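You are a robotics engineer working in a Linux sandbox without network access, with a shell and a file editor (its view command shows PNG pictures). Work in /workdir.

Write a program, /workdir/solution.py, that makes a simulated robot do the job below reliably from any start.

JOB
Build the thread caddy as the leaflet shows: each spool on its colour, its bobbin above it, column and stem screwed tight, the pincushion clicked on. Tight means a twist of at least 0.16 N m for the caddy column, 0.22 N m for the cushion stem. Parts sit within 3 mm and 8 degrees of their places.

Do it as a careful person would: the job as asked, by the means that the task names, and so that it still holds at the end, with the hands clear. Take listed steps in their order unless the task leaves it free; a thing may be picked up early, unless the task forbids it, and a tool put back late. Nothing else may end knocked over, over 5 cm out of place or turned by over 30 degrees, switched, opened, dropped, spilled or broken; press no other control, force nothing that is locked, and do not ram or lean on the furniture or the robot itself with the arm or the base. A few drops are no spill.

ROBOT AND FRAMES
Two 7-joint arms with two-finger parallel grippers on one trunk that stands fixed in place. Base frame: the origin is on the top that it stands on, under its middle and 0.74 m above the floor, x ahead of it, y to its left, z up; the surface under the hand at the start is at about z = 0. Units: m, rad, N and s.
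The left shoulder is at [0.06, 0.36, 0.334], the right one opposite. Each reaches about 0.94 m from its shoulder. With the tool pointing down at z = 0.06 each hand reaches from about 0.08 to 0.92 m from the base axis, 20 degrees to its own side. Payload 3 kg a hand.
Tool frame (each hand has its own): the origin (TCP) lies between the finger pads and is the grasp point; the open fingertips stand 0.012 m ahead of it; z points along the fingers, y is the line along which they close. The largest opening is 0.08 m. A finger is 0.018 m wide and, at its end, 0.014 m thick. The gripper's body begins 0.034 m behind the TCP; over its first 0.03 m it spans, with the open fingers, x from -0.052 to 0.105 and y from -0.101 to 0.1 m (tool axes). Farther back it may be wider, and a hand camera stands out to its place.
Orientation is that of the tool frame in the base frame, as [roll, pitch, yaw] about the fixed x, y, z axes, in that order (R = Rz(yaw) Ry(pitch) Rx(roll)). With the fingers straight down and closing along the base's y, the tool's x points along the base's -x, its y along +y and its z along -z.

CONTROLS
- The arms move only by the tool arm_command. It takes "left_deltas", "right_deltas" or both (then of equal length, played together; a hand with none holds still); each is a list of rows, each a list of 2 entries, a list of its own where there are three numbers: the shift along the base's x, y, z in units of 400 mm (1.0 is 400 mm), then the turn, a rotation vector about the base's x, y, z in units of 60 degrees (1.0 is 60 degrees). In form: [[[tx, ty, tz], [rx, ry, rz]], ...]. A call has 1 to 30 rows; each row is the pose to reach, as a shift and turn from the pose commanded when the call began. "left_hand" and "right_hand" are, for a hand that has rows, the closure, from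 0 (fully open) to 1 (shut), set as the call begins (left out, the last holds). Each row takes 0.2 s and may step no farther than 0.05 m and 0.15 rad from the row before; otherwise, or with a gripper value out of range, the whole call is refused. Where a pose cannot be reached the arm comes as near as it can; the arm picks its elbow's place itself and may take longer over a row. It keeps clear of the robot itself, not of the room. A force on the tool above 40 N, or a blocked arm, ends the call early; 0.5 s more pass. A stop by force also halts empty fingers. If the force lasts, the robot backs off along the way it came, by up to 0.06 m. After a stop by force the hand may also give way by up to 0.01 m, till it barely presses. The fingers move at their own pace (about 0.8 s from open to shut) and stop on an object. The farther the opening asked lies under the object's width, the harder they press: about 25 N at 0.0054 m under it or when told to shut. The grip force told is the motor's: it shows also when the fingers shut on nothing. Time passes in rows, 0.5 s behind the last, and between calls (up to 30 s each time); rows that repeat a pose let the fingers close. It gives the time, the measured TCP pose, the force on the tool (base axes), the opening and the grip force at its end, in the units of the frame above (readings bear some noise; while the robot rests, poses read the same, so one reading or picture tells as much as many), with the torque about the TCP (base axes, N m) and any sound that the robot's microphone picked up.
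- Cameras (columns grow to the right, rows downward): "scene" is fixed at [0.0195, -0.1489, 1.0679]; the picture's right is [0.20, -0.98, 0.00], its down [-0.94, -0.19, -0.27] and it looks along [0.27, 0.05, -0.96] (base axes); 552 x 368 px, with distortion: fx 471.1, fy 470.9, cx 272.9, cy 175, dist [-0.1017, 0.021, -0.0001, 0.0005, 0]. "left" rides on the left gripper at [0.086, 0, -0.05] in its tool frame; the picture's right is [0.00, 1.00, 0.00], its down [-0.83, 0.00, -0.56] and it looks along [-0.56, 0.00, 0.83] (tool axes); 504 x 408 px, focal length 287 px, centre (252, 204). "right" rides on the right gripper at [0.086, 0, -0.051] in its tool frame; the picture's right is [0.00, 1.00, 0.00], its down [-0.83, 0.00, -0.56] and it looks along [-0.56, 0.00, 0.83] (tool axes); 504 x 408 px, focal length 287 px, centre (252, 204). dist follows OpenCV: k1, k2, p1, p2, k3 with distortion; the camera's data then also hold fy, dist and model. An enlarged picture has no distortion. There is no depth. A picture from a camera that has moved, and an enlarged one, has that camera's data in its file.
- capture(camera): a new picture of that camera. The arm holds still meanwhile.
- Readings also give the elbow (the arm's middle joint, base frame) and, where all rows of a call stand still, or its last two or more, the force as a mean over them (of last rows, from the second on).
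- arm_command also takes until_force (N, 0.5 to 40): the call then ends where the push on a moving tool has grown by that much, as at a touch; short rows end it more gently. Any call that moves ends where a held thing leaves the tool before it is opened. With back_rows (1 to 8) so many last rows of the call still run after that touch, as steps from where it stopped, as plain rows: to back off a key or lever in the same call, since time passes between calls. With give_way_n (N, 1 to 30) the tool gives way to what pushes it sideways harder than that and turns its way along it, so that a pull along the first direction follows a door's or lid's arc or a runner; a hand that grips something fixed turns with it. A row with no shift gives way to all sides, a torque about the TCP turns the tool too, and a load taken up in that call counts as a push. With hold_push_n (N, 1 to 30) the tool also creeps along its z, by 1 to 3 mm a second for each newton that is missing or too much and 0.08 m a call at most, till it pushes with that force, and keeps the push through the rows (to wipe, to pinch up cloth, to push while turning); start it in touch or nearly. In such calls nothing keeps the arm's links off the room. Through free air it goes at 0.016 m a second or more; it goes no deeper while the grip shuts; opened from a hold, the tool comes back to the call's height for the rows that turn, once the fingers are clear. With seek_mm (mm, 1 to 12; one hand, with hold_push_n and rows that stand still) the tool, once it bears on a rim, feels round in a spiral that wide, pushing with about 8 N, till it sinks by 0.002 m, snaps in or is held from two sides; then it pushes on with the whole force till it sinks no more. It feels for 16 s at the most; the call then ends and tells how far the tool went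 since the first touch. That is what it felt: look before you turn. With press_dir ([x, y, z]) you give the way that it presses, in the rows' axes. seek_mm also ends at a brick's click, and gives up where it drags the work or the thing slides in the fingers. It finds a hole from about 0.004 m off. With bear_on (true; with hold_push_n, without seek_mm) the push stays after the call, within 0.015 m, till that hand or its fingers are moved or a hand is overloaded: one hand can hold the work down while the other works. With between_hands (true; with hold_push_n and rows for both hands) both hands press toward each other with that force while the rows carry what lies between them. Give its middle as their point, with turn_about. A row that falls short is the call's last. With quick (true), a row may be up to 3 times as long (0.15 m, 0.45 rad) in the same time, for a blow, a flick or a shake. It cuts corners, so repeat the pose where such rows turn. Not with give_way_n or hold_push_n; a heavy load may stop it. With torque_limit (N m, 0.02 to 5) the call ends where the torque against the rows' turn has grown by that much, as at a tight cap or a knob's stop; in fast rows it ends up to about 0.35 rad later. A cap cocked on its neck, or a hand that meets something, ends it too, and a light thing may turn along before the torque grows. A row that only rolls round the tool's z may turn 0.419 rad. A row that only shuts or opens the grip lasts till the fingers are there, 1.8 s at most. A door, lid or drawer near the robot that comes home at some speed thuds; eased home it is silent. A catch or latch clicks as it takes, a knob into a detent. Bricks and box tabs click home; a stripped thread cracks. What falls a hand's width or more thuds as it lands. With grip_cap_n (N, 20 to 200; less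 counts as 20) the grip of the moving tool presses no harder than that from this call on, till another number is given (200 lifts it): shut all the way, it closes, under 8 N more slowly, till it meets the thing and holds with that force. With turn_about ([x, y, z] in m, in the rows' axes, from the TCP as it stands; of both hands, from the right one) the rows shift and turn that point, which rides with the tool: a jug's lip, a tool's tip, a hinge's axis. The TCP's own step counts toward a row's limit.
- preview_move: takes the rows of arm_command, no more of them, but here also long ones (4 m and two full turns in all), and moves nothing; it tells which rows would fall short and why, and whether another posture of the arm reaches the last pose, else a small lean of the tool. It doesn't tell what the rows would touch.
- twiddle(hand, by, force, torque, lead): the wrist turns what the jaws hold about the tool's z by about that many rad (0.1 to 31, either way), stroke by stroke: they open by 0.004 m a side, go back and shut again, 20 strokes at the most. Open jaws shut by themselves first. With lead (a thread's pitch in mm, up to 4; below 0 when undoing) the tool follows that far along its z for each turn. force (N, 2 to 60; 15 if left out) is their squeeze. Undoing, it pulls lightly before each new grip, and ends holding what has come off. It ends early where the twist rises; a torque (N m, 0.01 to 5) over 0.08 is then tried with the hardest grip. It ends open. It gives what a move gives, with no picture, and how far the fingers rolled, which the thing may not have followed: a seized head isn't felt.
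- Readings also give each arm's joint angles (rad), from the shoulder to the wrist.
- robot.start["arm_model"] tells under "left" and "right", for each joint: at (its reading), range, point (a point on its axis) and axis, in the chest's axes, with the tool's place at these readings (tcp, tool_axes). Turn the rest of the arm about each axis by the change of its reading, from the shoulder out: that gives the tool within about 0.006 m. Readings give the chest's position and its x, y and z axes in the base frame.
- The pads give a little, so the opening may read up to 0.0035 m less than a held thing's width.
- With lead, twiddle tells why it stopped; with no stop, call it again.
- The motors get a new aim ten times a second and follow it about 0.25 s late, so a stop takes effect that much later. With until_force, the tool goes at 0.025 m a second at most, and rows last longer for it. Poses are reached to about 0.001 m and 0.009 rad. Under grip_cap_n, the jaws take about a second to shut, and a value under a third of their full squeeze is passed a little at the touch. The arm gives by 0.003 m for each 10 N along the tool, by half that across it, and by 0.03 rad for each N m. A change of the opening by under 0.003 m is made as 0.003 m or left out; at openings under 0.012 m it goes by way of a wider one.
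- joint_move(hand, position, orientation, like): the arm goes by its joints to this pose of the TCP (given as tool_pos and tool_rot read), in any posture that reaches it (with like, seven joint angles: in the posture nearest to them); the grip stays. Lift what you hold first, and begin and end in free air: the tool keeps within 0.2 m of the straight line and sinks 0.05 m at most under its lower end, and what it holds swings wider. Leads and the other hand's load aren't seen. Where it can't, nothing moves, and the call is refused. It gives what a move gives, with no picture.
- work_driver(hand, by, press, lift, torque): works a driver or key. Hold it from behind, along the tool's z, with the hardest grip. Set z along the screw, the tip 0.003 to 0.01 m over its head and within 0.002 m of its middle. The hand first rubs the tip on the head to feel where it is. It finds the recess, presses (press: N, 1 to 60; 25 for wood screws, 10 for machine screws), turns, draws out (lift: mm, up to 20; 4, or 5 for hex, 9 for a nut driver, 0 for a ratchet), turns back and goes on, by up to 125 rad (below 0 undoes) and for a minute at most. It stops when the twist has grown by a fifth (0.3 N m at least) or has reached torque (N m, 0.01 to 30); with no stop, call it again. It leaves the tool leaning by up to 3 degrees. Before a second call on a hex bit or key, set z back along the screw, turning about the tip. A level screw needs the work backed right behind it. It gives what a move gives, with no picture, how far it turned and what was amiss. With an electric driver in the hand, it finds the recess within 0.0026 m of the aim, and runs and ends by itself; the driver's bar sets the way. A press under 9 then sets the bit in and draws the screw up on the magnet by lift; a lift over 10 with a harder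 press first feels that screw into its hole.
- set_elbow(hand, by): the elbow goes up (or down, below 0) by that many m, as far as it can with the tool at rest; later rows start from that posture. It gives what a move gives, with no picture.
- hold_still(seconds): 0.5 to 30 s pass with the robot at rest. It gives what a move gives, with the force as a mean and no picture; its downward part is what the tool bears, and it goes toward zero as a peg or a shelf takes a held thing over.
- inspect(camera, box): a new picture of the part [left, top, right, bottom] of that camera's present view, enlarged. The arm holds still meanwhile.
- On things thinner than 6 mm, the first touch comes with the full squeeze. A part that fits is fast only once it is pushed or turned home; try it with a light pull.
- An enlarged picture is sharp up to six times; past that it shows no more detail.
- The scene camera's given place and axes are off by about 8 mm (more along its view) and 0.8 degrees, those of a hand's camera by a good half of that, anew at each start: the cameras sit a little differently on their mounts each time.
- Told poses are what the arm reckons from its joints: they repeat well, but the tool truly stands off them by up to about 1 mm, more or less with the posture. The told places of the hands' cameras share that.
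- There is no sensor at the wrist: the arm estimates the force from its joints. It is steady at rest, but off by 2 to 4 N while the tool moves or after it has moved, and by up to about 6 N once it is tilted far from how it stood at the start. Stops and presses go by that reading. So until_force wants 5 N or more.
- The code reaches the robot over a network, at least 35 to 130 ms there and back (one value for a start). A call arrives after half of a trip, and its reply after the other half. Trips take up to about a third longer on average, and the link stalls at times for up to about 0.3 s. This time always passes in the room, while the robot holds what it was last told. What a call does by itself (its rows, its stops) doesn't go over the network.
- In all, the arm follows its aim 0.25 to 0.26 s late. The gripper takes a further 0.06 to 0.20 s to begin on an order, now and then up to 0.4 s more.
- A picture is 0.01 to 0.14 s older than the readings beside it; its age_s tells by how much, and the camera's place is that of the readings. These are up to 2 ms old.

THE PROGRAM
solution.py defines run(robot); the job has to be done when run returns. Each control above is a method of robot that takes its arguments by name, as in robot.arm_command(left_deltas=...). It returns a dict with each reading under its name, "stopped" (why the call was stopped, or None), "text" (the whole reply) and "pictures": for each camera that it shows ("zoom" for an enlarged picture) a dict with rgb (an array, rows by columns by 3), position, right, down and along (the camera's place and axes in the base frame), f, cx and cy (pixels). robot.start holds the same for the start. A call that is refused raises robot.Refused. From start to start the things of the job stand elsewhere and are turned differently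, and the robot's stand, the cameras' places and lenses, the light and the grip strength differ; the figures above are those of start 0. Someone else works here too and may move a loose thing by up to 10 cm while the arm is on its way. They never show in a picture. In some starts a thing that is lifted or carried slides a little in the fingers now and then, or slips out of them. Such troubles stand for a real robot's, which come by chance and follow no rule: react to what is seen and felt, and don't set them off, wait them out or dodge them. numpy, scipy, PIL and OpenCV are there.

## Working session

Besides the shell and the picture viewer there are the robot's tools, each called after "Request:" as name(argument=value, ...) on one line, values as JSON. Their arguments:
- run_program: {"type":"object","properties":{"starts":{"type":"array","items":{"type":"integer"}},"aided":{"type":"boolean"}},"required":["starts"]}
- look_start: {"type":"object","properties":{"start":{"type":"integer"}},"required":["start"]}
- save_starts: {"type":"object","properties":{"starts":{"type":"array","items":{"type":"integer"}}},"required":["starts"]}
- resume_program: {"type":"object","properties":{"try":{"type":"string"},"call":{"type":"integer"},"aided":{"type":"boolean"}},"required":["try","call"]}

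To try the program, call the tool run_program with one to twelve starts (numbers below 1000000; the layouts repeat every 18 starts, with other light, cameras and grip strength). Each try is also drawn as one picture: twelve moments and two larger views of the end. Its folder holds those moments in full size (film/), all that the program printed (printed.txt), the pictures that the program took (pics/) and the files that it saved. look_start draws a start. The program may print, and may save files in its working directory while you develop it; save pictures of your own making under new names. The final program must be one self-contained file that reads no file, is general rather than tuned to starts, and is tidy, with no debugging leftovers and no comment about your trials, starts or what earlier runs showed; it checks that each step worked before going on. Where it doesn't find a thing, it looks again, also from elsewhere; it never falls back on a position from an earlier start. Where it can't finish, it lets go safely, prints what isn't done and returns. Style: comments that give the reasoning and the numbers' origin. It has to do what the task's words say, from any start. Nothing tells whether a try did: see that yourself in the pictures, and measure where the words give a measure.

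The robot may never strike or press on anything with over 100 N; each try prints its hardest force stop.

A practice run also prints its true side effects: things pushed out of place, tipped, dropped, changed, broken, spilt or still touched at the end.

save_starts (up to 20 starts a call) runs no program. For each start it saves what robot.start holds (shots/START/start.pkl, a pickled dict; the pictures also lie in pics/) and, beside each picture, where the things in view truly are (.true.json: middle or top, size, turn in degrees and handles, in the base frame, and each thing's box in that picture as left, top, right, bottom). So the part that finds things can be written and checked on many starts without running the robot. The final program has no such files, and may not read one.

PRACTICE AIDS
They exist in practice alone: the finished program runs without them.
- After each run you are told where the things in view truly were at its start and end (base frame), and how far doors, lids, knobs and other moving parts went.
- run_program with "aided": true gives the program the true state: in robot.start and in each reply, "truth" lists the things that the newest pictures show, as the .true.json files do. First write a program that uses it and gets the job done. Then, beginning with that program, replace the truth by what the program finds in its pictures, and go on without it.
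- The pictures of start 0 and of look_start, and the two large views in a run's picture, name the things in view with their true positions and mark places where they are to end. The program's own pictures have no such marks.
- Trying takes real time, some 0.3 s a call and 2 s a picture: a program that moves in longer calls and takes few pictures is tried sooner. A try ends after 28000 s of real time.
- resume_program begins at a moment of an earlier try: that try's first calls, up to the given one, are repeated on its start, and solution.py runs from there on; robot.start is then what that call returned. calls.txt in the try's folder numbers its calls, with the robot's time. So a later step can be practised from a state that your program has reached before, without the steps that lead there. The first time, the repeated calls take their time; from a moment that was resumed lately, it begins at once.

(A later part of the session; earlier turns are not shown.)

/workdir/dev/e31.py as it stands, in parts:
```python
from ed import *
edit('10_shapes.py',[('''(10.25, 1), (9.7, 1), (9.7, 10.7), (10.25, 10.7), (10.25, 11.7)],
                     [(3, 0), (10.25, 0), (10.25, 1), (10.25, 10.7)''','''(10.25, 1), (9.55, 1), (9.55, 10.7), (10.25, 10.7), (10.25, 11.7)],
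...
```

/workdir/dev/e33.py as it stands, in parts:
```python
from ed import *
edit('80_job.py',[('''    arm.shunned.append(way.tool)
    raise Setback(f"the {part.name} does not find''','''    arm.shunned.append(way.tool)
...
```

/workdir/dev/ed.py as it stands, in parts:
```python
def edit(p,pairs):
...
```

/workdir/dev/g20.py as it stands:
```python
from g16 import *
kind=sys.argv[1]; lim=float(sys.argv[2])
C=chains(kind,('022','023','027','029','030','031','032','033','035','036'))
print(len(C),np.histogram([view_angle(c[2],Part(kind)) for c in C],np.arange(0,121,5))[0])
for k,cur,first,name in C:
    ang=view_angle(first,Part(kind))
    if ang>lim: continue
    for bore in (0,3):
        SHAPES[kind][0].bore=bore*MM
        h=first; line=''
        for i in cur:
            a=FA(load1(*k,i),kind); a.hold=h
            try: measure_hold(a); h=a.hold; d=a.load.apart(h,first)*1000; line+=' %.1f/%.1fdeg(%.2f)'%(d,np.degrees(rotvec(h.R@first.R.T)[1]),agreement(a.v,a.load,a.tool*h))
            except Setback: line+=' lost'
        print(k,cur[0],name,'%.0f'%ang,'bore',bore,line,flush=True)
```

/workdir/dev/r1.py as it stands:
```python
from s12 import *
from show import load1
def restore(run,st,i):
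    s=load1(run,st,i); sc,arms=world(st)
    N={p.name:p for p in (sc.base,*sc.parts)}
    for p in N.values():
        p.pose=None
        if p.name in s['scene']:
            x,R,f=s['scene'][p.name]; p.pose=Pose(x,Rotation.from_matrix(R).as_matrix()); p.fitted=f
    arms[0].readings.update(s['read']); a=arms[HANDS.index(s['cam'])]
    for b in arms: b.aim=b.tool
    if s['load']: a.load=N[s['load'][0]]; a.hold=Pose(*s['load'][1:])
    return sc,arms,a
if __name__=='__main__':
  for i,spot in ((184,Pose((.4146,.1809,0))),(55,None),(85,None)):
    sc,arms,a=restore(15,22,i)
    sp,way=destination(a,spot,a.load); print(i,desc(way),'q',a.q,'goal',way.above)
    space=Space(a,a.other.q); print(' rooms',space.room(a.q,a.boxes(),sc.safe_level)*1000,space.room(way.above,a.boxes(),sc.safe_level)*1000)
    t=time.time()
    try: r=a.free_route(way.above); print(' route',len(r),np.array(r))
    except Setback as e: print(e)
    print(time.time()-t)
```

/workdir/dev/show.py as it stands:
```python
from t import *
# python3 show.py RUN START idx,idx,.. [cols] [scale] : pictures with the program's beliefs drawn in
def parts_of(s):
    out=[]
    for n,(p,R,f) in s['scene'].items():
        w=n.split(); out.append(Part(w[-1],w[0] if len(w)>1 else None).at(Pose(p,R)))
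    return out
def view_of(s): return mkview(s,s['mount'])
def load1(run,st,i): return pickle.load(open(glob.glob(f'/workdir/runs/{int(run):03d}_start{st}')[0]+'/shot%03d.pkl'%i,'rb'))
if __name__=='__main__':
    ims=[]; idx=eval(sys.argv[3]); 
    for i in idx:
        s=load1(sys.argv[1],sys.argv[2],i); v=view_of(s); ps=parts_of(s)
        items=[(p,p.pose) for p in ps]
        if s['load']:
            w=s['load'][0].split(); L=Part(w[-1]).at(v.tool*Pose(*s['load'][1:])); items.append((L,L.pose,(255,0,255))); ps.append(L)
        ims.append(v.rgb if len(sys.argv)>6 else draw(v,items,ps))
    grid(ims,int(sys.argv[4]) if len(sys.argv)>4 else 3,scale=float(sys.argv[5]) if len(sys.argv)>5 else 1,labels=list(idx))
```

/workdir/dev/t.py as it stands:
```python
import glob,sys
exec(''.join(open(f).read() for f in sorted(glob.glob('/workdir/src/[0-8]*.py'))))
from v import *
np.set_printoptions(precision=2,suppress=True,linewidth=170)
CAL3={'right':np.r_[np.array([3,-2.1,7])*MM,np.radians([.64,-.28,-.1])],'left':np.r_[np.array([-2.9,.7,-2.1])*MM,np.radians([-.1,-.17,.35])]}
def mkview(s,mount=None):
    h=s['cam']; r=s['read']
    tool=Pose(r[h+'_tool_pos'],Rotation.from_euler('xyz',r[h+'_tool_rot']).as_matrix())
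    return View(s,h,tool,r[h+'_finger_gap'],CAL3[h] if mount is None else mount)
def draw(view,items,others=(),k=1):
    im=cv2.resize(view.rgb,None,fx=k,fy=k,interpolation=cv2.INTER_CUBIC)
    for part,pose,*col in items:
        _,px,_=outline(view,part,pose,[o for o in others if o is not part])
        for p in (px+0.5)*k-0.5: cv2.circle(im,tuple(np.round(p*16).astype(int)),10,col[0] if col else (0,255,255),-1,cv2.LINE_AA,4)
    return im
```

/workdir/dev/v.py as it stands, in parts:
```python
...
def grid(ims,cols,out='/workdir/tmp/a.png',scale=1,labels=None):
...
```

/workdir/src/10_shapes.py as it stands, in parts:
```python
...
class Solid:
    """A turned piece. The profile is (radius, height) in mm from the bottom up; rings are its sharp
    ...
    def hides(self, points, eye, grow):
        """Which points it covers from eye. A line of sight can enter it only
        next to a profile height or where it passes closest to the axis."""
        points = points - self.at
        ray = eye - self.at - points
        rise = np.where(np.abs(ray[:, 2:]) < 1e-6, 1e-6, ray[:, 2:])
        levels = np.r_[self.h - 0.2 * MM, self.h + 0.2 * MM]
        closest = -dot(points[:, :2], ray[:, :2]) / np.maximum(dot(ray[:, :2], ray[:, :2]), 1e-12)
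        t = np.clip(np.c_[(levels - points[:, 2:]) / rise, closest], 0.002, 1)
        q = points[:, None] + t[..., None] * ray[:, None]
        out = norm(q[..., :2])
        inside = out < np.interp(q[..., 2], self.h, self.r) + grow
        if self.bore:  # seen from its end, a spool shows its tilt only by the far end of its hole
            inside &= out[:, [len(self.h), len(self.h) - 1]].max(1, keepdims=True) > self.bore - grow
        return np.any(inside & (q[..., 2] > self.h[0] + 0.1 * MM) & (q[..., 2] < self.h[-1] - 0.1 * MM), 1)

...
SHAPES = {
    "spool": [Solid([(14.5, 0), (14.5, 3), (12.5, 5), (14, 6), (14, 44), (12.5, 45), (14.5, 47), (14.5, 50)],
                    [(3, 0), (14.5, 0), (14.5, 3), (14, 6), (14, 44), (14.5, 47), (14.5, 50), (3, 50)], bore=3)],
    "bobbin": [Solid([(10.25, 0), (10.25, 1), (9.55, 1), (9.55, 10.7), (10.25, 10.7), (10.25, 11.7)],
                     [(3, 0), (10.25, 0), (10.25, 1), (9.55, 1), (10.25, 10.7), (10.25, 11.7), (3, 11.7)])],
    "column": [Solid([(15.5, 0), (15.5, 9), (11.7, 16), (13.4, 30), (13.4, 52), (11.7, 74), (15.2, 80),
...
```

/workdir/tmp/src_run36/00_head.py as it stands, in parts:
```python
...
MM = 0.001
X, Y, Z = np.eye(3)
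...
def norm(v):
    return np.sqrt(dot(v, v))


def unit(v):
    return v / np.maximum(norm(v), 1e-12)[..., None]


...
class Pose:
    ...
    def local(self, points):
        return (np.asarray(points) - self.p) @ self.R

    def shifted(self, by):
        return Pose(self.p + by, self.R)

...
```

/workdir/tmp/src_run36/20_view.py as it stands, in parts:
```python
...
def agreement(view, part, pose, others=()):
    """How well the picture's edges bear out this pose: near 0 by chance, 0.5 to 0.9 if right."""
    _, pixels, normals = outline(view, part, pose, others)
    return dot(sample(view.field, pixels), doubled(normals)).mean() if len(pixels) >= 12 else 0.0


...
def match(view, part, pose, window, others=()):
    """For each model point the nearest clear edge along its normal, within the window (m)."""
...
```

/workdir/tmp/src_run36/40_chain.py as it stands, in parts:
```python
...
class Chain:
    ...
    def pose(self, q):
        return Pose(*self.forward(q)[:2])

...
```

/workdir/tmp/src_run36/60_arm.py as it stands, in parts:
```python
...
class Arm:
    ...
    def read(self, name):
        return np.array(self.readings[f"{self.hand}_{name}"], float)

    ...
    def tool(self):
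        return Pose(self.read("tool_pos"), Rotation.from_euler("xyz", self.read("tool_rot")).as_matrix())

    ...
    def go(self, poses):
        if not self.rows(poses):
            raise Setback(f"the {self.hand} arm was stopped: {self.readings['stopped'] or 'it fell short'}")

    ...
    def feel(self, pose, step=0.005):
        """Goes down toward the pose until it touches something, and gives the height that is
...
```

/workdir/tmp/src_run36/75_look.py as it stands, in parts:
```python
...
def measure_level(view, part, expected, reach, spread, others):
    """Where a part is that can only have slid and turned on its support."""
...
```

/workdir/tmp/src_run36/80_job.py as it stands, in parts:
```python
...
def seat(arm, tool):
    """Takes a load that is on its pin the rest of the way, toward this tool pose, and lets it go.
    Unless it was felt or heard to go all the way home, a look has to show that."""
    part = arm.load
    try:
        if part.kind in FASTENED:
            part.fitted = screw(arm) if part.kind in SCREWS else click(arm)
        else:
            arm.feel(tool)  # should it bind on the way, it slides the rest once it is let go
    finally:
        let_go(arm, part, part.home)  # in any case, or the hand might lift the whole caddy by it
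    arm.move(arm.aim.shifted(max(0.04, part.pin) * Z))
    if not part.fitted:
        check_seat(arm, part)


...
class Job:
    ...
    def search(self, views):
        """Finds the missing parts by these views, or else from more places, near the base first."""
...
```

```bash
cd /workdir/dev; OMP_NUM_THREADS=1 timeout 550 python3 g20.py bobbin 29 | head -70
```

```text
294 [ 20   5   0  11   0  12   0   1  38   0  21 108   0  47   0   0  12  18   1   0   0   0   0   0]
(27, 36) 88 yellow bobbin 4 bore 0  0.7/-1.7deg(0.87) 0.3/-1.5deg(0.85) 0.3/-2.5deg(0.87)
(27, 36) 88 yellow bobbin 4 bore 3  0.7/-0.1deg(0.84) 0.3/-0.1deg(0.85) 0.3/-0.3deg(0.87)
(27, 38) 74 yellow bobbin 4 bore 0  0.6/1.0deg(0.80) 1.0/1.2deg(0.82) 0.4/1.1deg(0.82) 0.9/1.1deg(0.81) 0.7/1.1deg(0.79)
(27, 38) 74 yellow bobbin 4 bore 3  0.6/0.9deg(0.79) 0.9/1.0deg(0.82) 0.4/1.1deg(0.81) 0.9/1.1deg(0.81) 0.7/1.0deg(0.78)
(27, 40) 99 red bobbin 28 bore 0  0.3/0.5deg(0.90) 0.9/0.2deg(0.91)
(27, 40) 99 red bobbin 28 bore 3  0.3/0.5deg(0.90) 0.9/0.2deg(0.91)
(27, 40) 282 pink bobbin 4 bore 0  0.3/0.2deg(0.94) 0.7/-1.5deg(0.81) 0.3/0.6deg(0.84)
(27, 40) 282 pink bobbin 4 bore 3  0.3/0.1deg(0.94) 0.5/0.4deg(0.82) 0.3/0.5deg(0.81)
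(27, 40) 289 purple bobbin 4 bore 0  0.4/-0.2deg(0.98) 0.3/-0.2deg(0.91) 0.4/-0.4deg(0.92)
(27, 40) 289 purple bobbin 4 bore 3  0.4/-0.2deg(0.98) 0.4/-0.2deg(0.92) 0.3/-0.4deg(0.90)
(27, 42) 74 teal bobbin 8 bore 0  0.8/-1.2deg(0.93) 1.1/-4.4deg(0.93)
(27, 42) 74 teal bobbin 8 bore 3  0.7/-0.8deg(0.93) 1.2/-0.8deg(0.94)
(27, 42) 192 pink bobbin 4 bore 0  0.3/-0.5deg(0.86) 0.3/-0.7deg(0.84) 0.3/-0.8deg(0.92)
(27, 42) 192 pink bobbin 4 bore 3  0.2/-0.4deg(0.86) 0.3/-0.4deg(0.84) 0.2/-0.7deg(0.90)
(27, 43) 114 red bobbin 17 bore 0  1.1/0.5deg(0.94) 0.9/0.4deg(0.89)
(27, 43) 114 red bobbin 17 bore 3  1.1/0.2deg(0.93) 0.9/0.2deg(0.88)
(27, 43) 163 pink bobbin 4 bore 0  0.7/-1.7deg(0.92) 0.6/-1.4deg(0.95) 0.4/-1.1deg(0.92)
(27, 43) 163 pink bobbin 4 bore 3  0.6/-0.1deg(0.91) 0.6/-0.2deg(0.93) 0.3/-0.2deg(0.90)
(27, 43) 170 purple bobbin 4 bore 0  0.9/-1.4deg(0.98) 1.0/-1.9deg(0.94) 0.7/-1.8deg(0.92)
(27, 43) 170 purple bobbin 4 bore 3  0.8/0.0deg(0.96) 0.7/-0.1deg(0.93) 0.4/-0.1deg(0.91)
(27, 45) 79 yellow bobbin 4 bore 0  1.2/-6.0deg(0.80) 1.6/-9.4deg(0.84) 1.9/-11.6deg(0.83)
(27, 45) 79 yellow bobbin 4 bore 3  0.7/-1.4deg(0.78) 0.6/-1.5deg(0.84) 0.6/-1.4deg(0.84)
(27, 46) 97 red bobbin 16 bore 0  0.4/-0.2deg(0.89) 1.5/-1.8deg(0.90)
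(27, 46) 97 red bobbin 16 bore 3  0.4/-0.5deg(0.89) 1.5/-2.1deg(0.90)
(27, 46) 146 pink bobbin 15 bore 0  0.7/-0.7deg(0.88) 1.3/-4.7deg(0.78) 1.9/-4.7deg(0.79)
(27, 46) 146 pink bobbin 15 bore 3  0.7/-0.9deg(0.88) 0.7/-0.4deg(0.80) 0.4/-0.1deg(0.81)
(27, 46) 153 purple bobbin 17 bore 0  0.4/0.6deg(0.96) 0.3/0.5deg(0.83) 0.7/0.3deg(0.85)
(27, 46) 153 purple bobbin 17 bore 3  0.4/0.3deg(0.95) 0.3/0.4deg(0.83) 0.7/0.0deg(0.84)
(29, 55) 78 teal bobbin 8 bore 0  1.1/-0.8deg(0.94) 1.1/-0.7deg(0.94) 1.5/-1.8deg(0.91)
(29, 55) 78 teal bobbin 8 bore 3  1.2/-0.9deg(0.93) 1.2/-1.0deg(0.93) 1.4/-1.7deg(0.89)
(29, 57) 73 yellow bobbin 28 bore 0  1.0/0.2deg(0.82) 0.9/0.3deg(0.80) 1.2/0.2deg(0.80)
(29, 57) 73 yellow bobbin 28 bore 3  1.0/0.0deg(0.81) 1.0/0.0deg(0.81) 1.2/-0.2deg(0.80)
(29, 58) 141 red bobbin 28 bore 0  1.0/0.7deg(0.90) 0.8/0.7deg(0.90)
(29, 58) 141 red bobbin 28 bore 3  1.0/3.0deg(0.90) 0.8/0.7deg(0.89)
(29, 58) 190 pink bobbin 4 bore 0  0.9/-2.1deg(0.98) 0.6/-2.5deg(0.84) 0.7/-2.0deg(0.86)
(29, 58) 190 pink bobbin 4 bore 3  0.8/-0.3deg(0.97) 0.5/-0.4deg(0.85) 0.6/-0.4deg(0.85)
(29, 58) 197 purple bobbin 8 bore 0  0.6/-1.1deg(0.98) 1.1/-0.9deg(0.92) 0.9/-1.0deg(0.91)
(29, 58) 197 purple bobbin 8 bore 3  0.6/-1.1deg(0.98) 1.0/-0.9deg(0.92) 0.9/-0.9deg(0.90)
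(29, 59) 77 teal bobbin 28 bore 0  1.2/1.3deg(0.94) 0.5/0.8deg(0.93) 1.0/0.7deg(0.94)
(29, 59) 77 teal bobbin 28 bore 3  1.2/0.8deg(0.94) 0.5/0.8deg(0.93) 1.0/0.7deg(0.94)
(29, 62) 74 teal bobbin 4 bore 0  1.0/-1.1deg(0.98) 1.6/-1.8deg(0.96) 1.1/-1.1deg(0.92) 1.5/-1.6deg(0.96) 1.1/-1.1deg(0.92) 1.3/-1.6deg(0.96) 1.2/-1.2deg(0.92)
(29, 62) 74 teal bobbin 4 bore 3  1.0/-1.0deg(0.97) 1.5/-1.6deg(0.95) 1.0/-0.9deg(0.89) 1.4/-1.5deg(0.96) 1.0/-0.9deg(0.91) 1.2/-1.4deg(0.95) 1.1/-1.1deg(0.89)
(29, 63) 78 yellow bobbin 4 bore 0  0.8/-0.4deg(0.82) 0.8/-1.5deg(0.87) 0.2/-0.9deg(0.90)
(29, 63) 78 yellow bobbin 4 bore 3  0.8/-0.1deg(0.82) 0.6/-0.3deg(0.88) 0.2/-0.1deg(0.90)
(29, 65) 75 teal bobbin 17 bore 0  0.4/0.4deg(0.96) 0.6/0.2deg(0.91)
(29, 65) 75 teal bobbin 17 bore 3  0.4/0.1deg(0.93) 0.6/-0.1deg(0.91)
(29, 69) 61 teal bobbin 17 bore 0  0.5/0.8deg(0.93) 0.6/0.2deg(0.91) 0.6/0.3deg(0.92)
(29, 69) 61 teal bobbin 17 bore 3  0.5/0.7deg(0.93) 0.7/-0.1deg(0.90) 0.6/0.0deg(0.91)
(29, 70) 61 teal bobbin 28 bore 0  0.4/0.6deg(0.93) 0.4/0.4deg(0.92)
(29, 70) 61 teal bobbin 28 bore 3  0.4/0.7deg(0.93) 0.4/0.4deg(0.91)
(29, 70) 106 red bobbin 27 bore 0  0.2/0.7deg(0.92) 0.5/0.5deg(0.85) 0.5/0.3deg(0.90)
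(29, 70) 106 red bobbin 27 bore 3  0.2/0.6deg(0.91) 0.5/0.5deg(0.84) 0.5/0.3deg(0.89)
(36, 72) 73 yellow bobbin 4 bore 0  0.8/-1.3deg(0.88) 0.8/-1.3deg(0.93) 0.5/-1.1deg(0.86)
(36, 72) 73 yellow bobbin 4 bore 3  0.7/-0.5deg(0.86) 0.6/-0.1deg(0.92) 0.5/-0.2deg(0.87)
(36, 72) 87 red bobbin 28 bore 0  1.1/0.7deg(0.93) 0.9/0.5deg(0.90) 1.0/0.5deg(0.89)
(36, 72) 87 red bobbin 28 bore 3  1.1/0.7deg(0.92) 0.9/0.5deg(0.89) 1.0/0.5deg(0.88)
(36, 73) 59 teal bobbin 8 bore 0  0.4/-0.7deg(0.98) 0.2/-0.4deg(0.95) 0.7/-0.5deg(0.93)
(36, 73) 59 teal bobbin 8 bore 3  0.4/-0.7deg(0.97) 0.2/-0.5deg(0.94) 0.7/-0.6deg(0.91)
(36, 74) 74 yellow bobbin 4 bore 0  0.8/-0.9deg(0.80) 0.4/-1.7deg(0.91) 0.6/-0.4deg(0.79)
(36, 74) 74 yellow bobbin 4 bore 3  0.8/-0.1deg(0.78) 0.3/-0.5deg(0.91) 0.5/0.2deg(0.82)
(36, 76) 112 red bobbin 28 bore 0  0.6/0.9deg(0.89) 1.0/0.8deg(0.90) 0.7/0.6deg(0.92)
(36, 76) 112 red bobbin 28 bore 3  0.6/0.9deg(0.89) 1.0/0.8deg(0.90) 0.7/0.6deg(0.92)
(36, 76) 207 pink bobbin 4 bore 0  0.7/-2.2deg(0.92) 0.3/-1.6deg(0.95) 1.7/2.3deg(0.88)
(36, 76) 207 pink bobbin 4 bore 3  0.6/-0.4deg(0.91) 0.1/-0.3deg(0.94) 1.3/-2.6deg(0.89)
(36, 76) 214 purple bobbin 4 bore 0  1.0/-2.5deg(0.98) 0.6/-1.8deg(0.92) 0.6/-2.3deg(0.92)
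(36, 76) 214 purple bobbin 4 bore 3  0.8/-0.2deg(0.98) 0.6/-0.5deg(0.91) 0.4/-0.4deg(0.91)
(36, 78) 61 teal bobbin 8 bore 0  1.6/-2.6deg(0.96) 1.6/-2.9deg(0.96)
(36, 78) 61 teal bobbin 8 bore 3  1.2/-1.9deg(0.94) 1.5/-2.7deg(0.95)
(36, 78) 72 green bobbin 28 bore 0  0.9/0.5deg(0.85) 0.5/0.4deg(0.84) 0.4/0.5deg(0.86)Traceback (most recent call last):
  File "/workdir/dev/g20.py", line 15, in <module>
    print(k,cur[0],name,'%.0f'%ang,'bore',bore,line,flush=True)
    ~~~~~^^^^^^^^^^^^^^^^^^^^^^^^^^^^^^^^^^^^^^^^^^^^^^^^^^^^^^
BrokenPipeError: [Errno 32] Broken pipe
Exception ignored on flushing sys.stdout:
BrokenPipeError: [Errno 32] Broken pipe
```

```bash
cd /workdir; a=$(grep -n "====  yellow bobbin" runs/036_start81/log.txt | cut -d: -f1); b=$(grep -n "====  orange bobbin" runs/036_start81/log.txt | cut -d: -f1); sed -n ${a},${b}p runs/036_start81/log.txt | grep -v "joint  ->" | grep -v "^     " | cut -c1-420 | head -70; grep -c "fall short" runs/02[79]_start*/printed.txt
```

```text
====  yellow bobbin
  wall 1221 cpu 72
  PLAN yellow bobbin ('yellow bobbin', 'l 2.45 hd -170 p 0.60 d0', 'l 1.30 hd  135 p 0.60 d0', 'None') 7.3s
  c312 t582 l arm_c {'left_hand': 0.61875} -> [348.2  50.8 130.2] gap 30.5 F[-0.4  1.7 -0.8] g0  
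  shot 74 f 650
  LOCATE 0.82 yellow bobbin [178.2 -350.0 0.8 | ax 0.0 -0.0 | yaw 0.2]
  PREVIEW left hand would fall short: row 3, 4, 5 (row 3: the arm would meet the robot's body; short by 0.019 m and 0.0 rad; no clear posture reaches the last pose from here; it does with the tool turned by [-0.175, 0.157, 0.105] rad about the base axes)
  SETBACK in advance : the left arm would fall short (last agreement 0.82)
  PLAN yellow bobbin ('yellow bobbin', 'l 4.42 hd -170 p 0.56 d0', 'l 1.24 hd  135 p 0.56 d0', 'None') 16.3s
  c317 t605 l arm_c {'left_hand': 0.61875} -> [ 178.1 -349.9  138.6] gap 30.5 F[-1.   0.8 -1.4] g0  
  shot 75 f 697
  LOCATE 0.81 yellow bobbin [178.2 -350.1 1.0 | ax -0.0 0.0 | yaw 0.2]
  PREVIEW left hand would fall short: row 3, 4, 5 (row 3: the arm would meet the robot's body; short by 0.019 m and 0.0 rad; no clear posture reaches the last pose from here; it does with the tool turned by [-0.192, 0.157, 0.105] rad about the base axes)
  SETBACK in advance : the left arm would fall short (last agreement 0.81)
  PLAN yellow bobbin ('yellow bobbin', 'l 5.48 hd  170 p 0.50 d0', 'l 1.16 hd  135 p 0.50 d0', 'None') 14.8s
  c321 t622 l arm_c {'left_hand': 0.61875} -> [ 181.4 -349.4  138.6] gap 30.5 F[-1.8  0.4 -1.6] g0  
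  shot 76 f 760
  LOCATE 0.81 yellow bobbin [178.5 -350.4 1.0 | ax 0.0 0.0 | yaw 0.2]
  PREVIEW left hand would fall short: row 3, 4, 5 (row 3: the arm would meet the other arm; short by 0.022 m and 0.0 rad; no clear posture reaches the last pose from here; it does with the tool turned by [-0.227, 0.035, 0.122] rad about the base axes)
  SETBACK in advance : the left arm would fall short (last agreement 0.81)
  PLAN yellow bobbin ('blue bobbin', 'l 0.76 hd   10 p 0.00 d0', 'l 0.30 hd   38 p 0.00 d0', '[467.2 -15.7 0.0 | ax 0.0 0.0 | yaw 0.0]') 20.2s
  c325 t644 l arm_c {'left_hand': 0.61875} -> [ 185.  -351.   138.9] gap 30.5 F[-2.4  1.6  0.1] g0  
  shot 77 f 927
  LOCATE 0.90 blue bobbin [279.1 -275.4 4.3 | ax 0.0 -0.0 | yaw 2.3]
  c331 t656 l arm_c {'until_force': 7} -> [ 279.1 -275.2   41.1] gap 30.5 F[-1.7  1.3  1.1] g0  
  FEEL left 0.1
  shot 78 f 522
  LOCATE 0.85 blue bobbin [279.3 -275.5 4.3 | ax 0.0 -0.0 | yaw 2.3]
  c333 t657 l arm_c  -> [ 279.4 -275.9   33.6] gap 30.5 F[-2.5  1.7  0.3] g0  
  c334 t658 l arm_c {'until_force': 7} -> [ 279.3 -275.4   19.5] gap 30.5 F[-2.4  0.1  0.2] g0  
  FEEL left 0.2
  c335 t659 l arm_c {'left_hand': 1.0} -> [ 279.3 -275.5   19.7] gap 19.4 F[-2.3  0.   0.3] g27  
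  c336 t661 l arm_c  -> [ 279.1 -274.8  119. ] gap 19.4 F[-0.5  0.8 -1. ] g26  
  shot 79 f 476
  HOLD 0.88 [0.32 -0.54 14.83 | sw 0.0 side 0.0]
  DEST [467.2 -15.7 0.0 | ax 0.0 0.0 | yaw 0.0] l 0.30 hd   38 p -0.00 d0
  shot 80 f 474
  HOLD 0.84 [0.38 -0.36 16.34 | sw 0.5 side 0.0]
  c341 t669 l arm_c {'until_force': 7} -> [467.3 -15.   28.2] gap 19.4 F[-2.3  1.5  0. ] g26  
  FEEL left -0.1
  c342 t671 l arm_c {'until_force': 7} -> [467.4 -14.9  17.2] gap 19.4 F[-2.1  0.9  3.2] g26  
  FEEL left 1.4
  c343 t672 l arm_c {'left_hand': 0.61875} -> [467.7 -15.   16.1] gap 30.4 F[-1.4  0.8  1.1] g0  
  c344 t673 l arm_c  -> [467.5 -14.9 119.6] gap 30.4 F[0.7 0.  1. ] g0  
  PLAN yellow bobbin ('yellow bobbin', 'l 5.20 hd -150 p 0.56 d0', 'l 1.24 hd  135 p 0.56 d0', 'None') 14.8s
  c345 t689 l arm_c {'left_hand': 0.61875} -> [467.7 -15.1 119.5] gap 30.4 F[ 0.4 -0.1  0.9] g0  
  REFUSED 349 joint_move joint_move was refused: it found no way there; nothing moved
  PREVIEW left hand would fall short: row 2, 3 (row 2: the arm would meet the robot's body; short by 0.004 m and 0.0 rad; no clear posture reaches the last pose from here; it does with the tool turned by [0.192, 0.105, -0.14] rad about the base axes)
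  SETBACK in advance : the left arm would fall short (last agreement 0.84)
  PLAN yellow bobbin ('yellow bobbin', 'l 6.83 hd -160 p 0.60 d0', 'l 1.30 hd  135 p 0.60 d0', 'None') 26.0s
  c351 t723 l arm_c {'left_hand': 0.61875} -> [ 184.2 -346.8  179.1] gap 30.4 F[-1.7  1.1  1. ] g0  
  shot 81 f 673
  LOCATE 0.82 yellow bobbin [178.6 -350.0 1.0 | ax -0.0 -0.0 | yaw 0.2]
  PREVIEW left hand would fall short: row 3, 4, 5 (row 3: the arm would meet the robot's body; short by 0.016 m and 0.0 rad; no clear posture reaches the last pose from here; it does with the tool turned by [-0.209, 0.122, 0.105] rad about the base axes)
  SETBACK in advance : the left arm would fall short (last agreement 0.82)
  PLAN yellow bobbin ('yellow bobbin', 'l 6.73 hd   10 p -0.92 d0', 'l 1.91 hd  -45 p -0.92 d0', 'None') 27.5s
  c355 t752 l arm_c {'left_hand': 0.61875} -> [ 182.3 -349.4  139.1] gap 30.4 F[-2.3  1.4  1.5] g0  
  shot 82 f 1195
  LOCATE 0.98 yellow bobbin [177.9 -350.6 1.6 | ax -0.0 -0.0 | yaw 0.2]
  c362 t765 l arm_c {'until_force': 7} -> [ 181.5 -350.1   38.4] gap 30.4 F[-1.7  1.3  0.4] g0  
  FEEL left 0.1
  shot 83 f 569
  LOCATE 0.97 yellow bobbin [177.9 -350.6 1.5 | ax -0.0 -0.0 | yaw 0.2]
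  c364 t766 l arm_c  -> [ 181.9 -350.4   30.7] gap 30.4 F[-1.5  1.7  0.7] g0  
  c365 t767 l arm_c  -> [ 181.9 -349.9   30.5] gap 30.4 F[-1.5  1.3  0.6] g0  
  c366 t768 l arm_c {'until_force': 7} -> [ 182.1 -349.8   23.1] gap 30.4 F[-1.6  1.1  0.4] g0  
  FEEL left -0.3
  c367 t769 l arm_c {'left_hand': 1.0} -> [ 182.2 -349.9   23.3] gap 19.4 F[-1.5  1.1  0.8] g26  
  c368 t771 l arm_c  -> [ 181.7 -349.6  142.5] gap 19.4 F[-2.6  0.2 -0.1] g26  
  shot 84 f 476
runs/027_start36/printed.txt:3
runs/027_start38/printed.txt:1
runs/027_start40/printed.txt:0
runs/027_start42/printed.txt:2
runs/027_start43/printed.txt:0
runs/027_start45/printed.txt:3
runs/027_start46/printed.txt:0
runs/027_start53/printed.txt:0
runs/029_start55/printed.txt:0
runs/029_start57/printed.txt:0
runs/029_start58/printed.txt:0
runs/029_start59/printed.txt:1
runs/029_start62/printed.txt:0
runs/029_start63/printed.txt:3
runs/029_start65/printed.txt:0
runs/029_start66/printed.txt:0
runs/029_start67/printed.txt:0
runs/029_start68/printed.txt:0
runs/029_start69/printed.txt:0
runs/029_start70/printed.txt:0
```

```bash
cd /workdir/dev
python3 - <<'E'
from ed import edit
edit('10_shapes.py',[('''(10.25, 11.7), (3, 11.7)])],''','''(10.25, 11.7), (3, 11.7)], bore=3)],'''),
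("# seen from its end, a spool shows its tilt only by the far end of its hole","# seen from its end, it shows its tilt only by the far rim of its hole")])
edit('80_job.py',[('''            arm.feel(tool)  # should it bind on the way, it slides the rest once it is let go
''','''            # Slowly, and not quite onto its seat, so that it doesn't knock. It slides the rest once it is let go.
            arm.feel(tool.shifted(MM * Z), 3 * MM)
''')])
E
cat > g21.py <<'E'
from g16 import *
E={'spool':[],'bobbin':[]}
for d in sorted(glob.glob('/workdir/runs/036_start*'))[int(sys.argv[1])::2]:
    L=open(d+'/log.txt').read().split('\n'); k=(36,int(d.split('start')[1]))
    for i,l in enumerate(L):
        if (m:=re.match(r'  LOCATE \S+ (\w+ (spool|bobbin))',l)):
            s=load1(*k,int(re.search(r'shot (\d+)',L[i-1]).group(1))); v=view_of(s); ps=parts_of(s)
            part=next(p for p in ps if p.name==m.group(1)); others=[p for p in ps if p is not part and norm(p.pose.p-part.pose.p)<.15]
            ang=np.degrees(np.arccos(abs(unit(part.pose.local(v.eye)-part.middle)[2])))
            if ang>(30 if part.kind=='bobbin' else 9): continue
            r=[]
            for bore in (0,3):
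                SHAPES[part.kind][0].bore=bore*MM
                p=measure_level(v,part,part.pose,.01,.5*MM,others); r.append((p.p,agreement(v,part,p,others)))
            E[part.kind].append((ang,norm(r[0][0]-r[1][0])*1000,r[0][1],r[1][1]))
for kind,e in E.items():
    e=np.array(e)
    if len(e): print(kind,len(e),'shift',np.quantile(e[:,1],[.5,.9,1]).round(2),'agree old',np.quantile(e[:,2],[0,.5]).round(2),'new',np.quantile(e[:,3],[0,.5]).round(2))
E
(OMP_NUM_THREADS=1 timeout 550 python3 g21.py 0 & OMP_NUM_THREADS=1 timeout 550 python3 g21.py 1; wait); cat f8.py
```

```text
bobbin 46 shift [0.01 0.02 0.04] agree old [0.71 0.91] new [0.71 0.9 ]
bobbin 52 shift [0.01 0.02 0.04] agree old [0.81 0.91] new [0.82 0.9 ]
# replays the survey of earlier runs with the present finder
from r1 import *
from show import view_of
for run,st in [(27,s) for s in (36,38,40,42,43,45,46,53)]+[(29,s) for s in (55,57,59,62,65,68,70,66,67,69,63,58)]:
    D=pickle.load(open(f'../runs/{run:03d}_start{st}/state.pkl','rb'))
    S=[load1(run,st,i) for i in range(8)]; sc=Scene(FakeRobot(st).start)
    V=[mkview(s,np.zeros(6)) for s in S]; t=time.process_time(); sc.find_caddy(V); e0=norm(sc.base.pose.p-D['parts']['base'][0])
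    for v in V: v.set_mount(D['mounts'][HANDS.index(v.hand)])
    sc.base.pose=Pose(*D['parts']['base'][:2]); sc.find_surroundings(V); sc.find_parts(V)
    print(st,'base %.1f'%(e0*1000),'trays',len(sc.trays),'missing',[p.name for p in sc.parts if p.pose is None],'max diff %.1f'%max(norm(p.pose.p-D['parts'][p.name][0])*1000 for p in sc.things()),'%.0fs'%(time.process_time()-t),flush=True)
```

```bash
cd /workdir/dev; sed -i 's/^for run,st in .*/for run,st in [(36,s) for s in (72,73,74,76,78,79,80,81,82,83,88,89)][int(sys.argv[1])::2]+[(29,s) for s in (57,59,66,67,68,69)][int(sys.argv[1])::2]:/' f8.py; (OMP_NUM_THREADS=1 timeout 570 python3 f8.py 0 & OMP_NUM_THREADS=1 timeout 570 python3 f8.py 1; wait); cat y3.py
```

```text
73 base 0.6 trays 2 missing [] max diff 0.1 14s
72 base 6.5 trays 2 missing [] max diff 0.1 15s
76 base 2.7 trays 2 missing [] max diff 0.1 14s
74 base 7.8 trays 2 missing [] max diff 0.1 15s
79 base 8.4 trays 2 missing [] max diff 0.2 15s
78 base 5.8 trays 2 missing [] max diff 0.1 15s
81 base 1.9 trays 2 missing [] max diff 0.1 14s
80 base 7.9 trays 2 missing [] max diff 0.2 14s
83 base 1.0 trays 2 missing [] max diff 0.2 14s
82 base 6.4 trays 2 missing [] max diff 0.2 14s
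88 base 2.2 trays 2 missing [] max diff 0.1 14s
89 base 1.3 trays 2 missing [] max diff 0.1 15s
59 base 3.1 trays 2 missing [] max diff 0.3 14s
57 base 5.6 trays 2 missing [] max diff 0.3 14s
66 base 6.1 trays 2 missing [] max diff 0.3 13s
67 base 3.6 trays 2 missing [] max diff 0.3 14s
68 base 2.4 trays 2 missing [] max diff 0.3 14s
69 base 2.6 trays 2 missing [] max diff 0.4 14s
from show import *
run=int(sys.argv[1])
for d in sorted(glob.glob(f'../runs/{run:03d}_start*')):
    seq={}
    for f in sorted(glob.glob(d+'/shot*.pkl')):
        s=pickle.load(open(f,'rb'))
        for t in s['truth'] or []:
            n=t.get('name') or t.get('what')
            if n in('caddy foot','caddy tier','caddy column'):
                v=t.get('turn',t.get('turned',t.get('yaw')))
                if not seq.get(n) or seq[n][-1][1]!=v: seq.setdefault(n,[]).append((int(f[-7:-4]),v))
    print(d[-2:],seq)
print(s['truth'][0])
```

View /workdir/runs/036_start76/film.png

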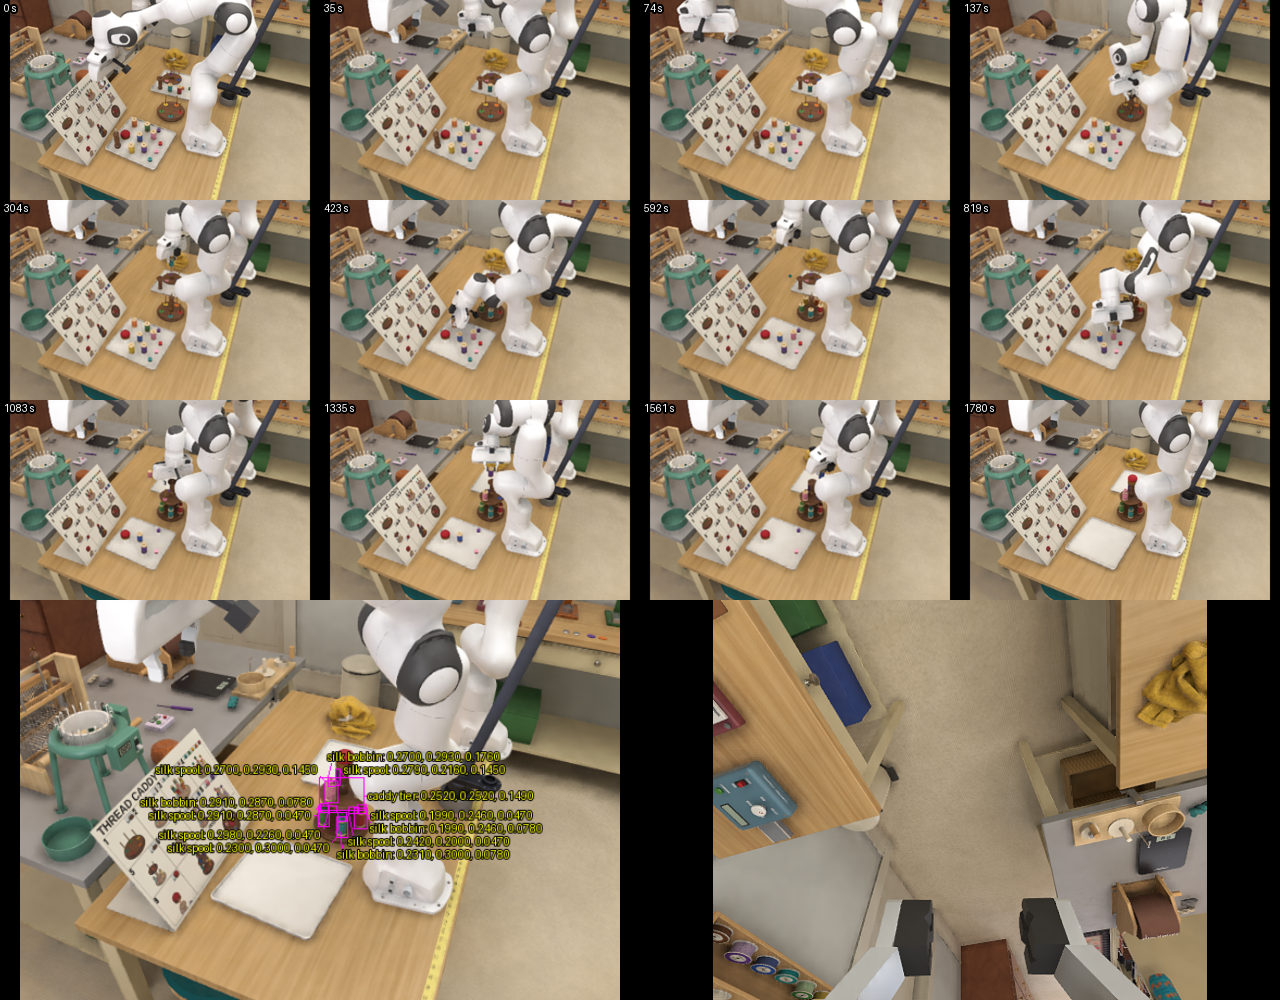

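```bash
cd /workdir/dev; cat > y4.py <<'E'
# tier yaw against base yaw from the logs; last close pictures of lower and upper levels
from show import *
import re
run=int(sys.argv[1]); ims=[]; lab=[]
for d in sorted(glob.glob(f'../runs/{run:03d}_start*')):
    L=open(d+'/log.txt').read().split('\n'); st=int(d.split('start')[1]); Y={}; shots={}
    for i,l in enumerate(L):
        if l.startswith('===='): part=l[6:]
        if l.startswith('  ANCHOR'): Y.setdefault(part,[]).append(float(re.search(r'yaw (\S+)\]',l).group(1)))
        if l.startswith(('  SEAT','  ANCHOR')): shots[part]=int(re.search(r'shot (\d+)',L[i-1]).group(1))
    m=lambda names: np.median(sum((Y.get(n,[]) for n in names),[]))
    b0=m(['teal spool','green spool','yellow spool']); b=m(['orange bobbin','red bobbin','yellow bobbin']); t=m(['stem']); t2=m([c+k for c in('pink','purple','blue') for k in(' spool',' bobbin')])
    print(st,'base %.1f..%.1f tier before stem %+.1f after %+.1f'%(b0,b,t-b,t2-b),'rolled',[round(float(x),1) for x in re.findall(r'rolled: (\S+)','\n'.join(L))])
    for p in('red bobbin','blue bobbin'):
        if p in shots: ims.append(load1(run,st,shots[p]-1)['rgb']); lab.append(st)
grid(ims,6,scale=.5,labels=lab)
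E
OMP_NUM_THREADS=1 python3 y4.py 36
```

```text
72 base 5.3..4.9 tier before stem +0.3 after +0.7 rolled [16.9, 7.7, 0.0, 18.7, 6.4, 0.0]
73 base -4.4..-4.4 tier before stem -0.5 after +1.4 rolled [16.1, 8.6, 0.0, 19.5, 5.4, 0.0]
74 base -0.1..0.1 tier before stem -0.3 after -3.4 rolled [19.5, 5.2, 0.0, 15.9, 9.3, 0.0]
76 base 6.3..6.2 tier before stem +0.3 after +0.1 rolled [18.7, 6.4, 0.0, 19.7, 5.1, 0.0]
78 base -0.5..-0.7 tier before stem +0.5 after +0.3 rolled [20.6, 4.1, 0.3, 20.1, 5.3, 0.0]
79 base 5.9..5.7 tier before stem -0.2 after +0.1 rolled [20.1, 4.5, 0.0, 17.3, 8.0, 0.0]
80 base -1.6..-1.7 tier before stem -0.6 after -1.5 rolled [16.4, 8.4, 0.0, 19.0, 6.4, 0.0]
81 base 5.3..5.3 tier before stem +0.8 after -0.1 rolled [18.2, 6.5, 0.3, 19.5, 5.3, 0.0]
82 base -2.6..-2.7 tier before stem -0.2 after +0.9 rolled [20.9, 3.6, 0.0, 16.2, 8.6, 0.0]
83 base 1.9..1.7 tier before stem +0.8 after +0.8 rolled [20.6, 4.1, 0.3, 16.8, 8.8, 0.0]
88 base -2.7..-2.8 tier before stem -0.1 after -0.2 rolled [20.2, 4.5, 0.2, 16.2, 8.4, 0.0]
89 base 6.7..6.8 tier before stem +2.7 after +5.4 rolled [18.9, 5.7, 0.0, 16.9, 8.1, 0.0]
```

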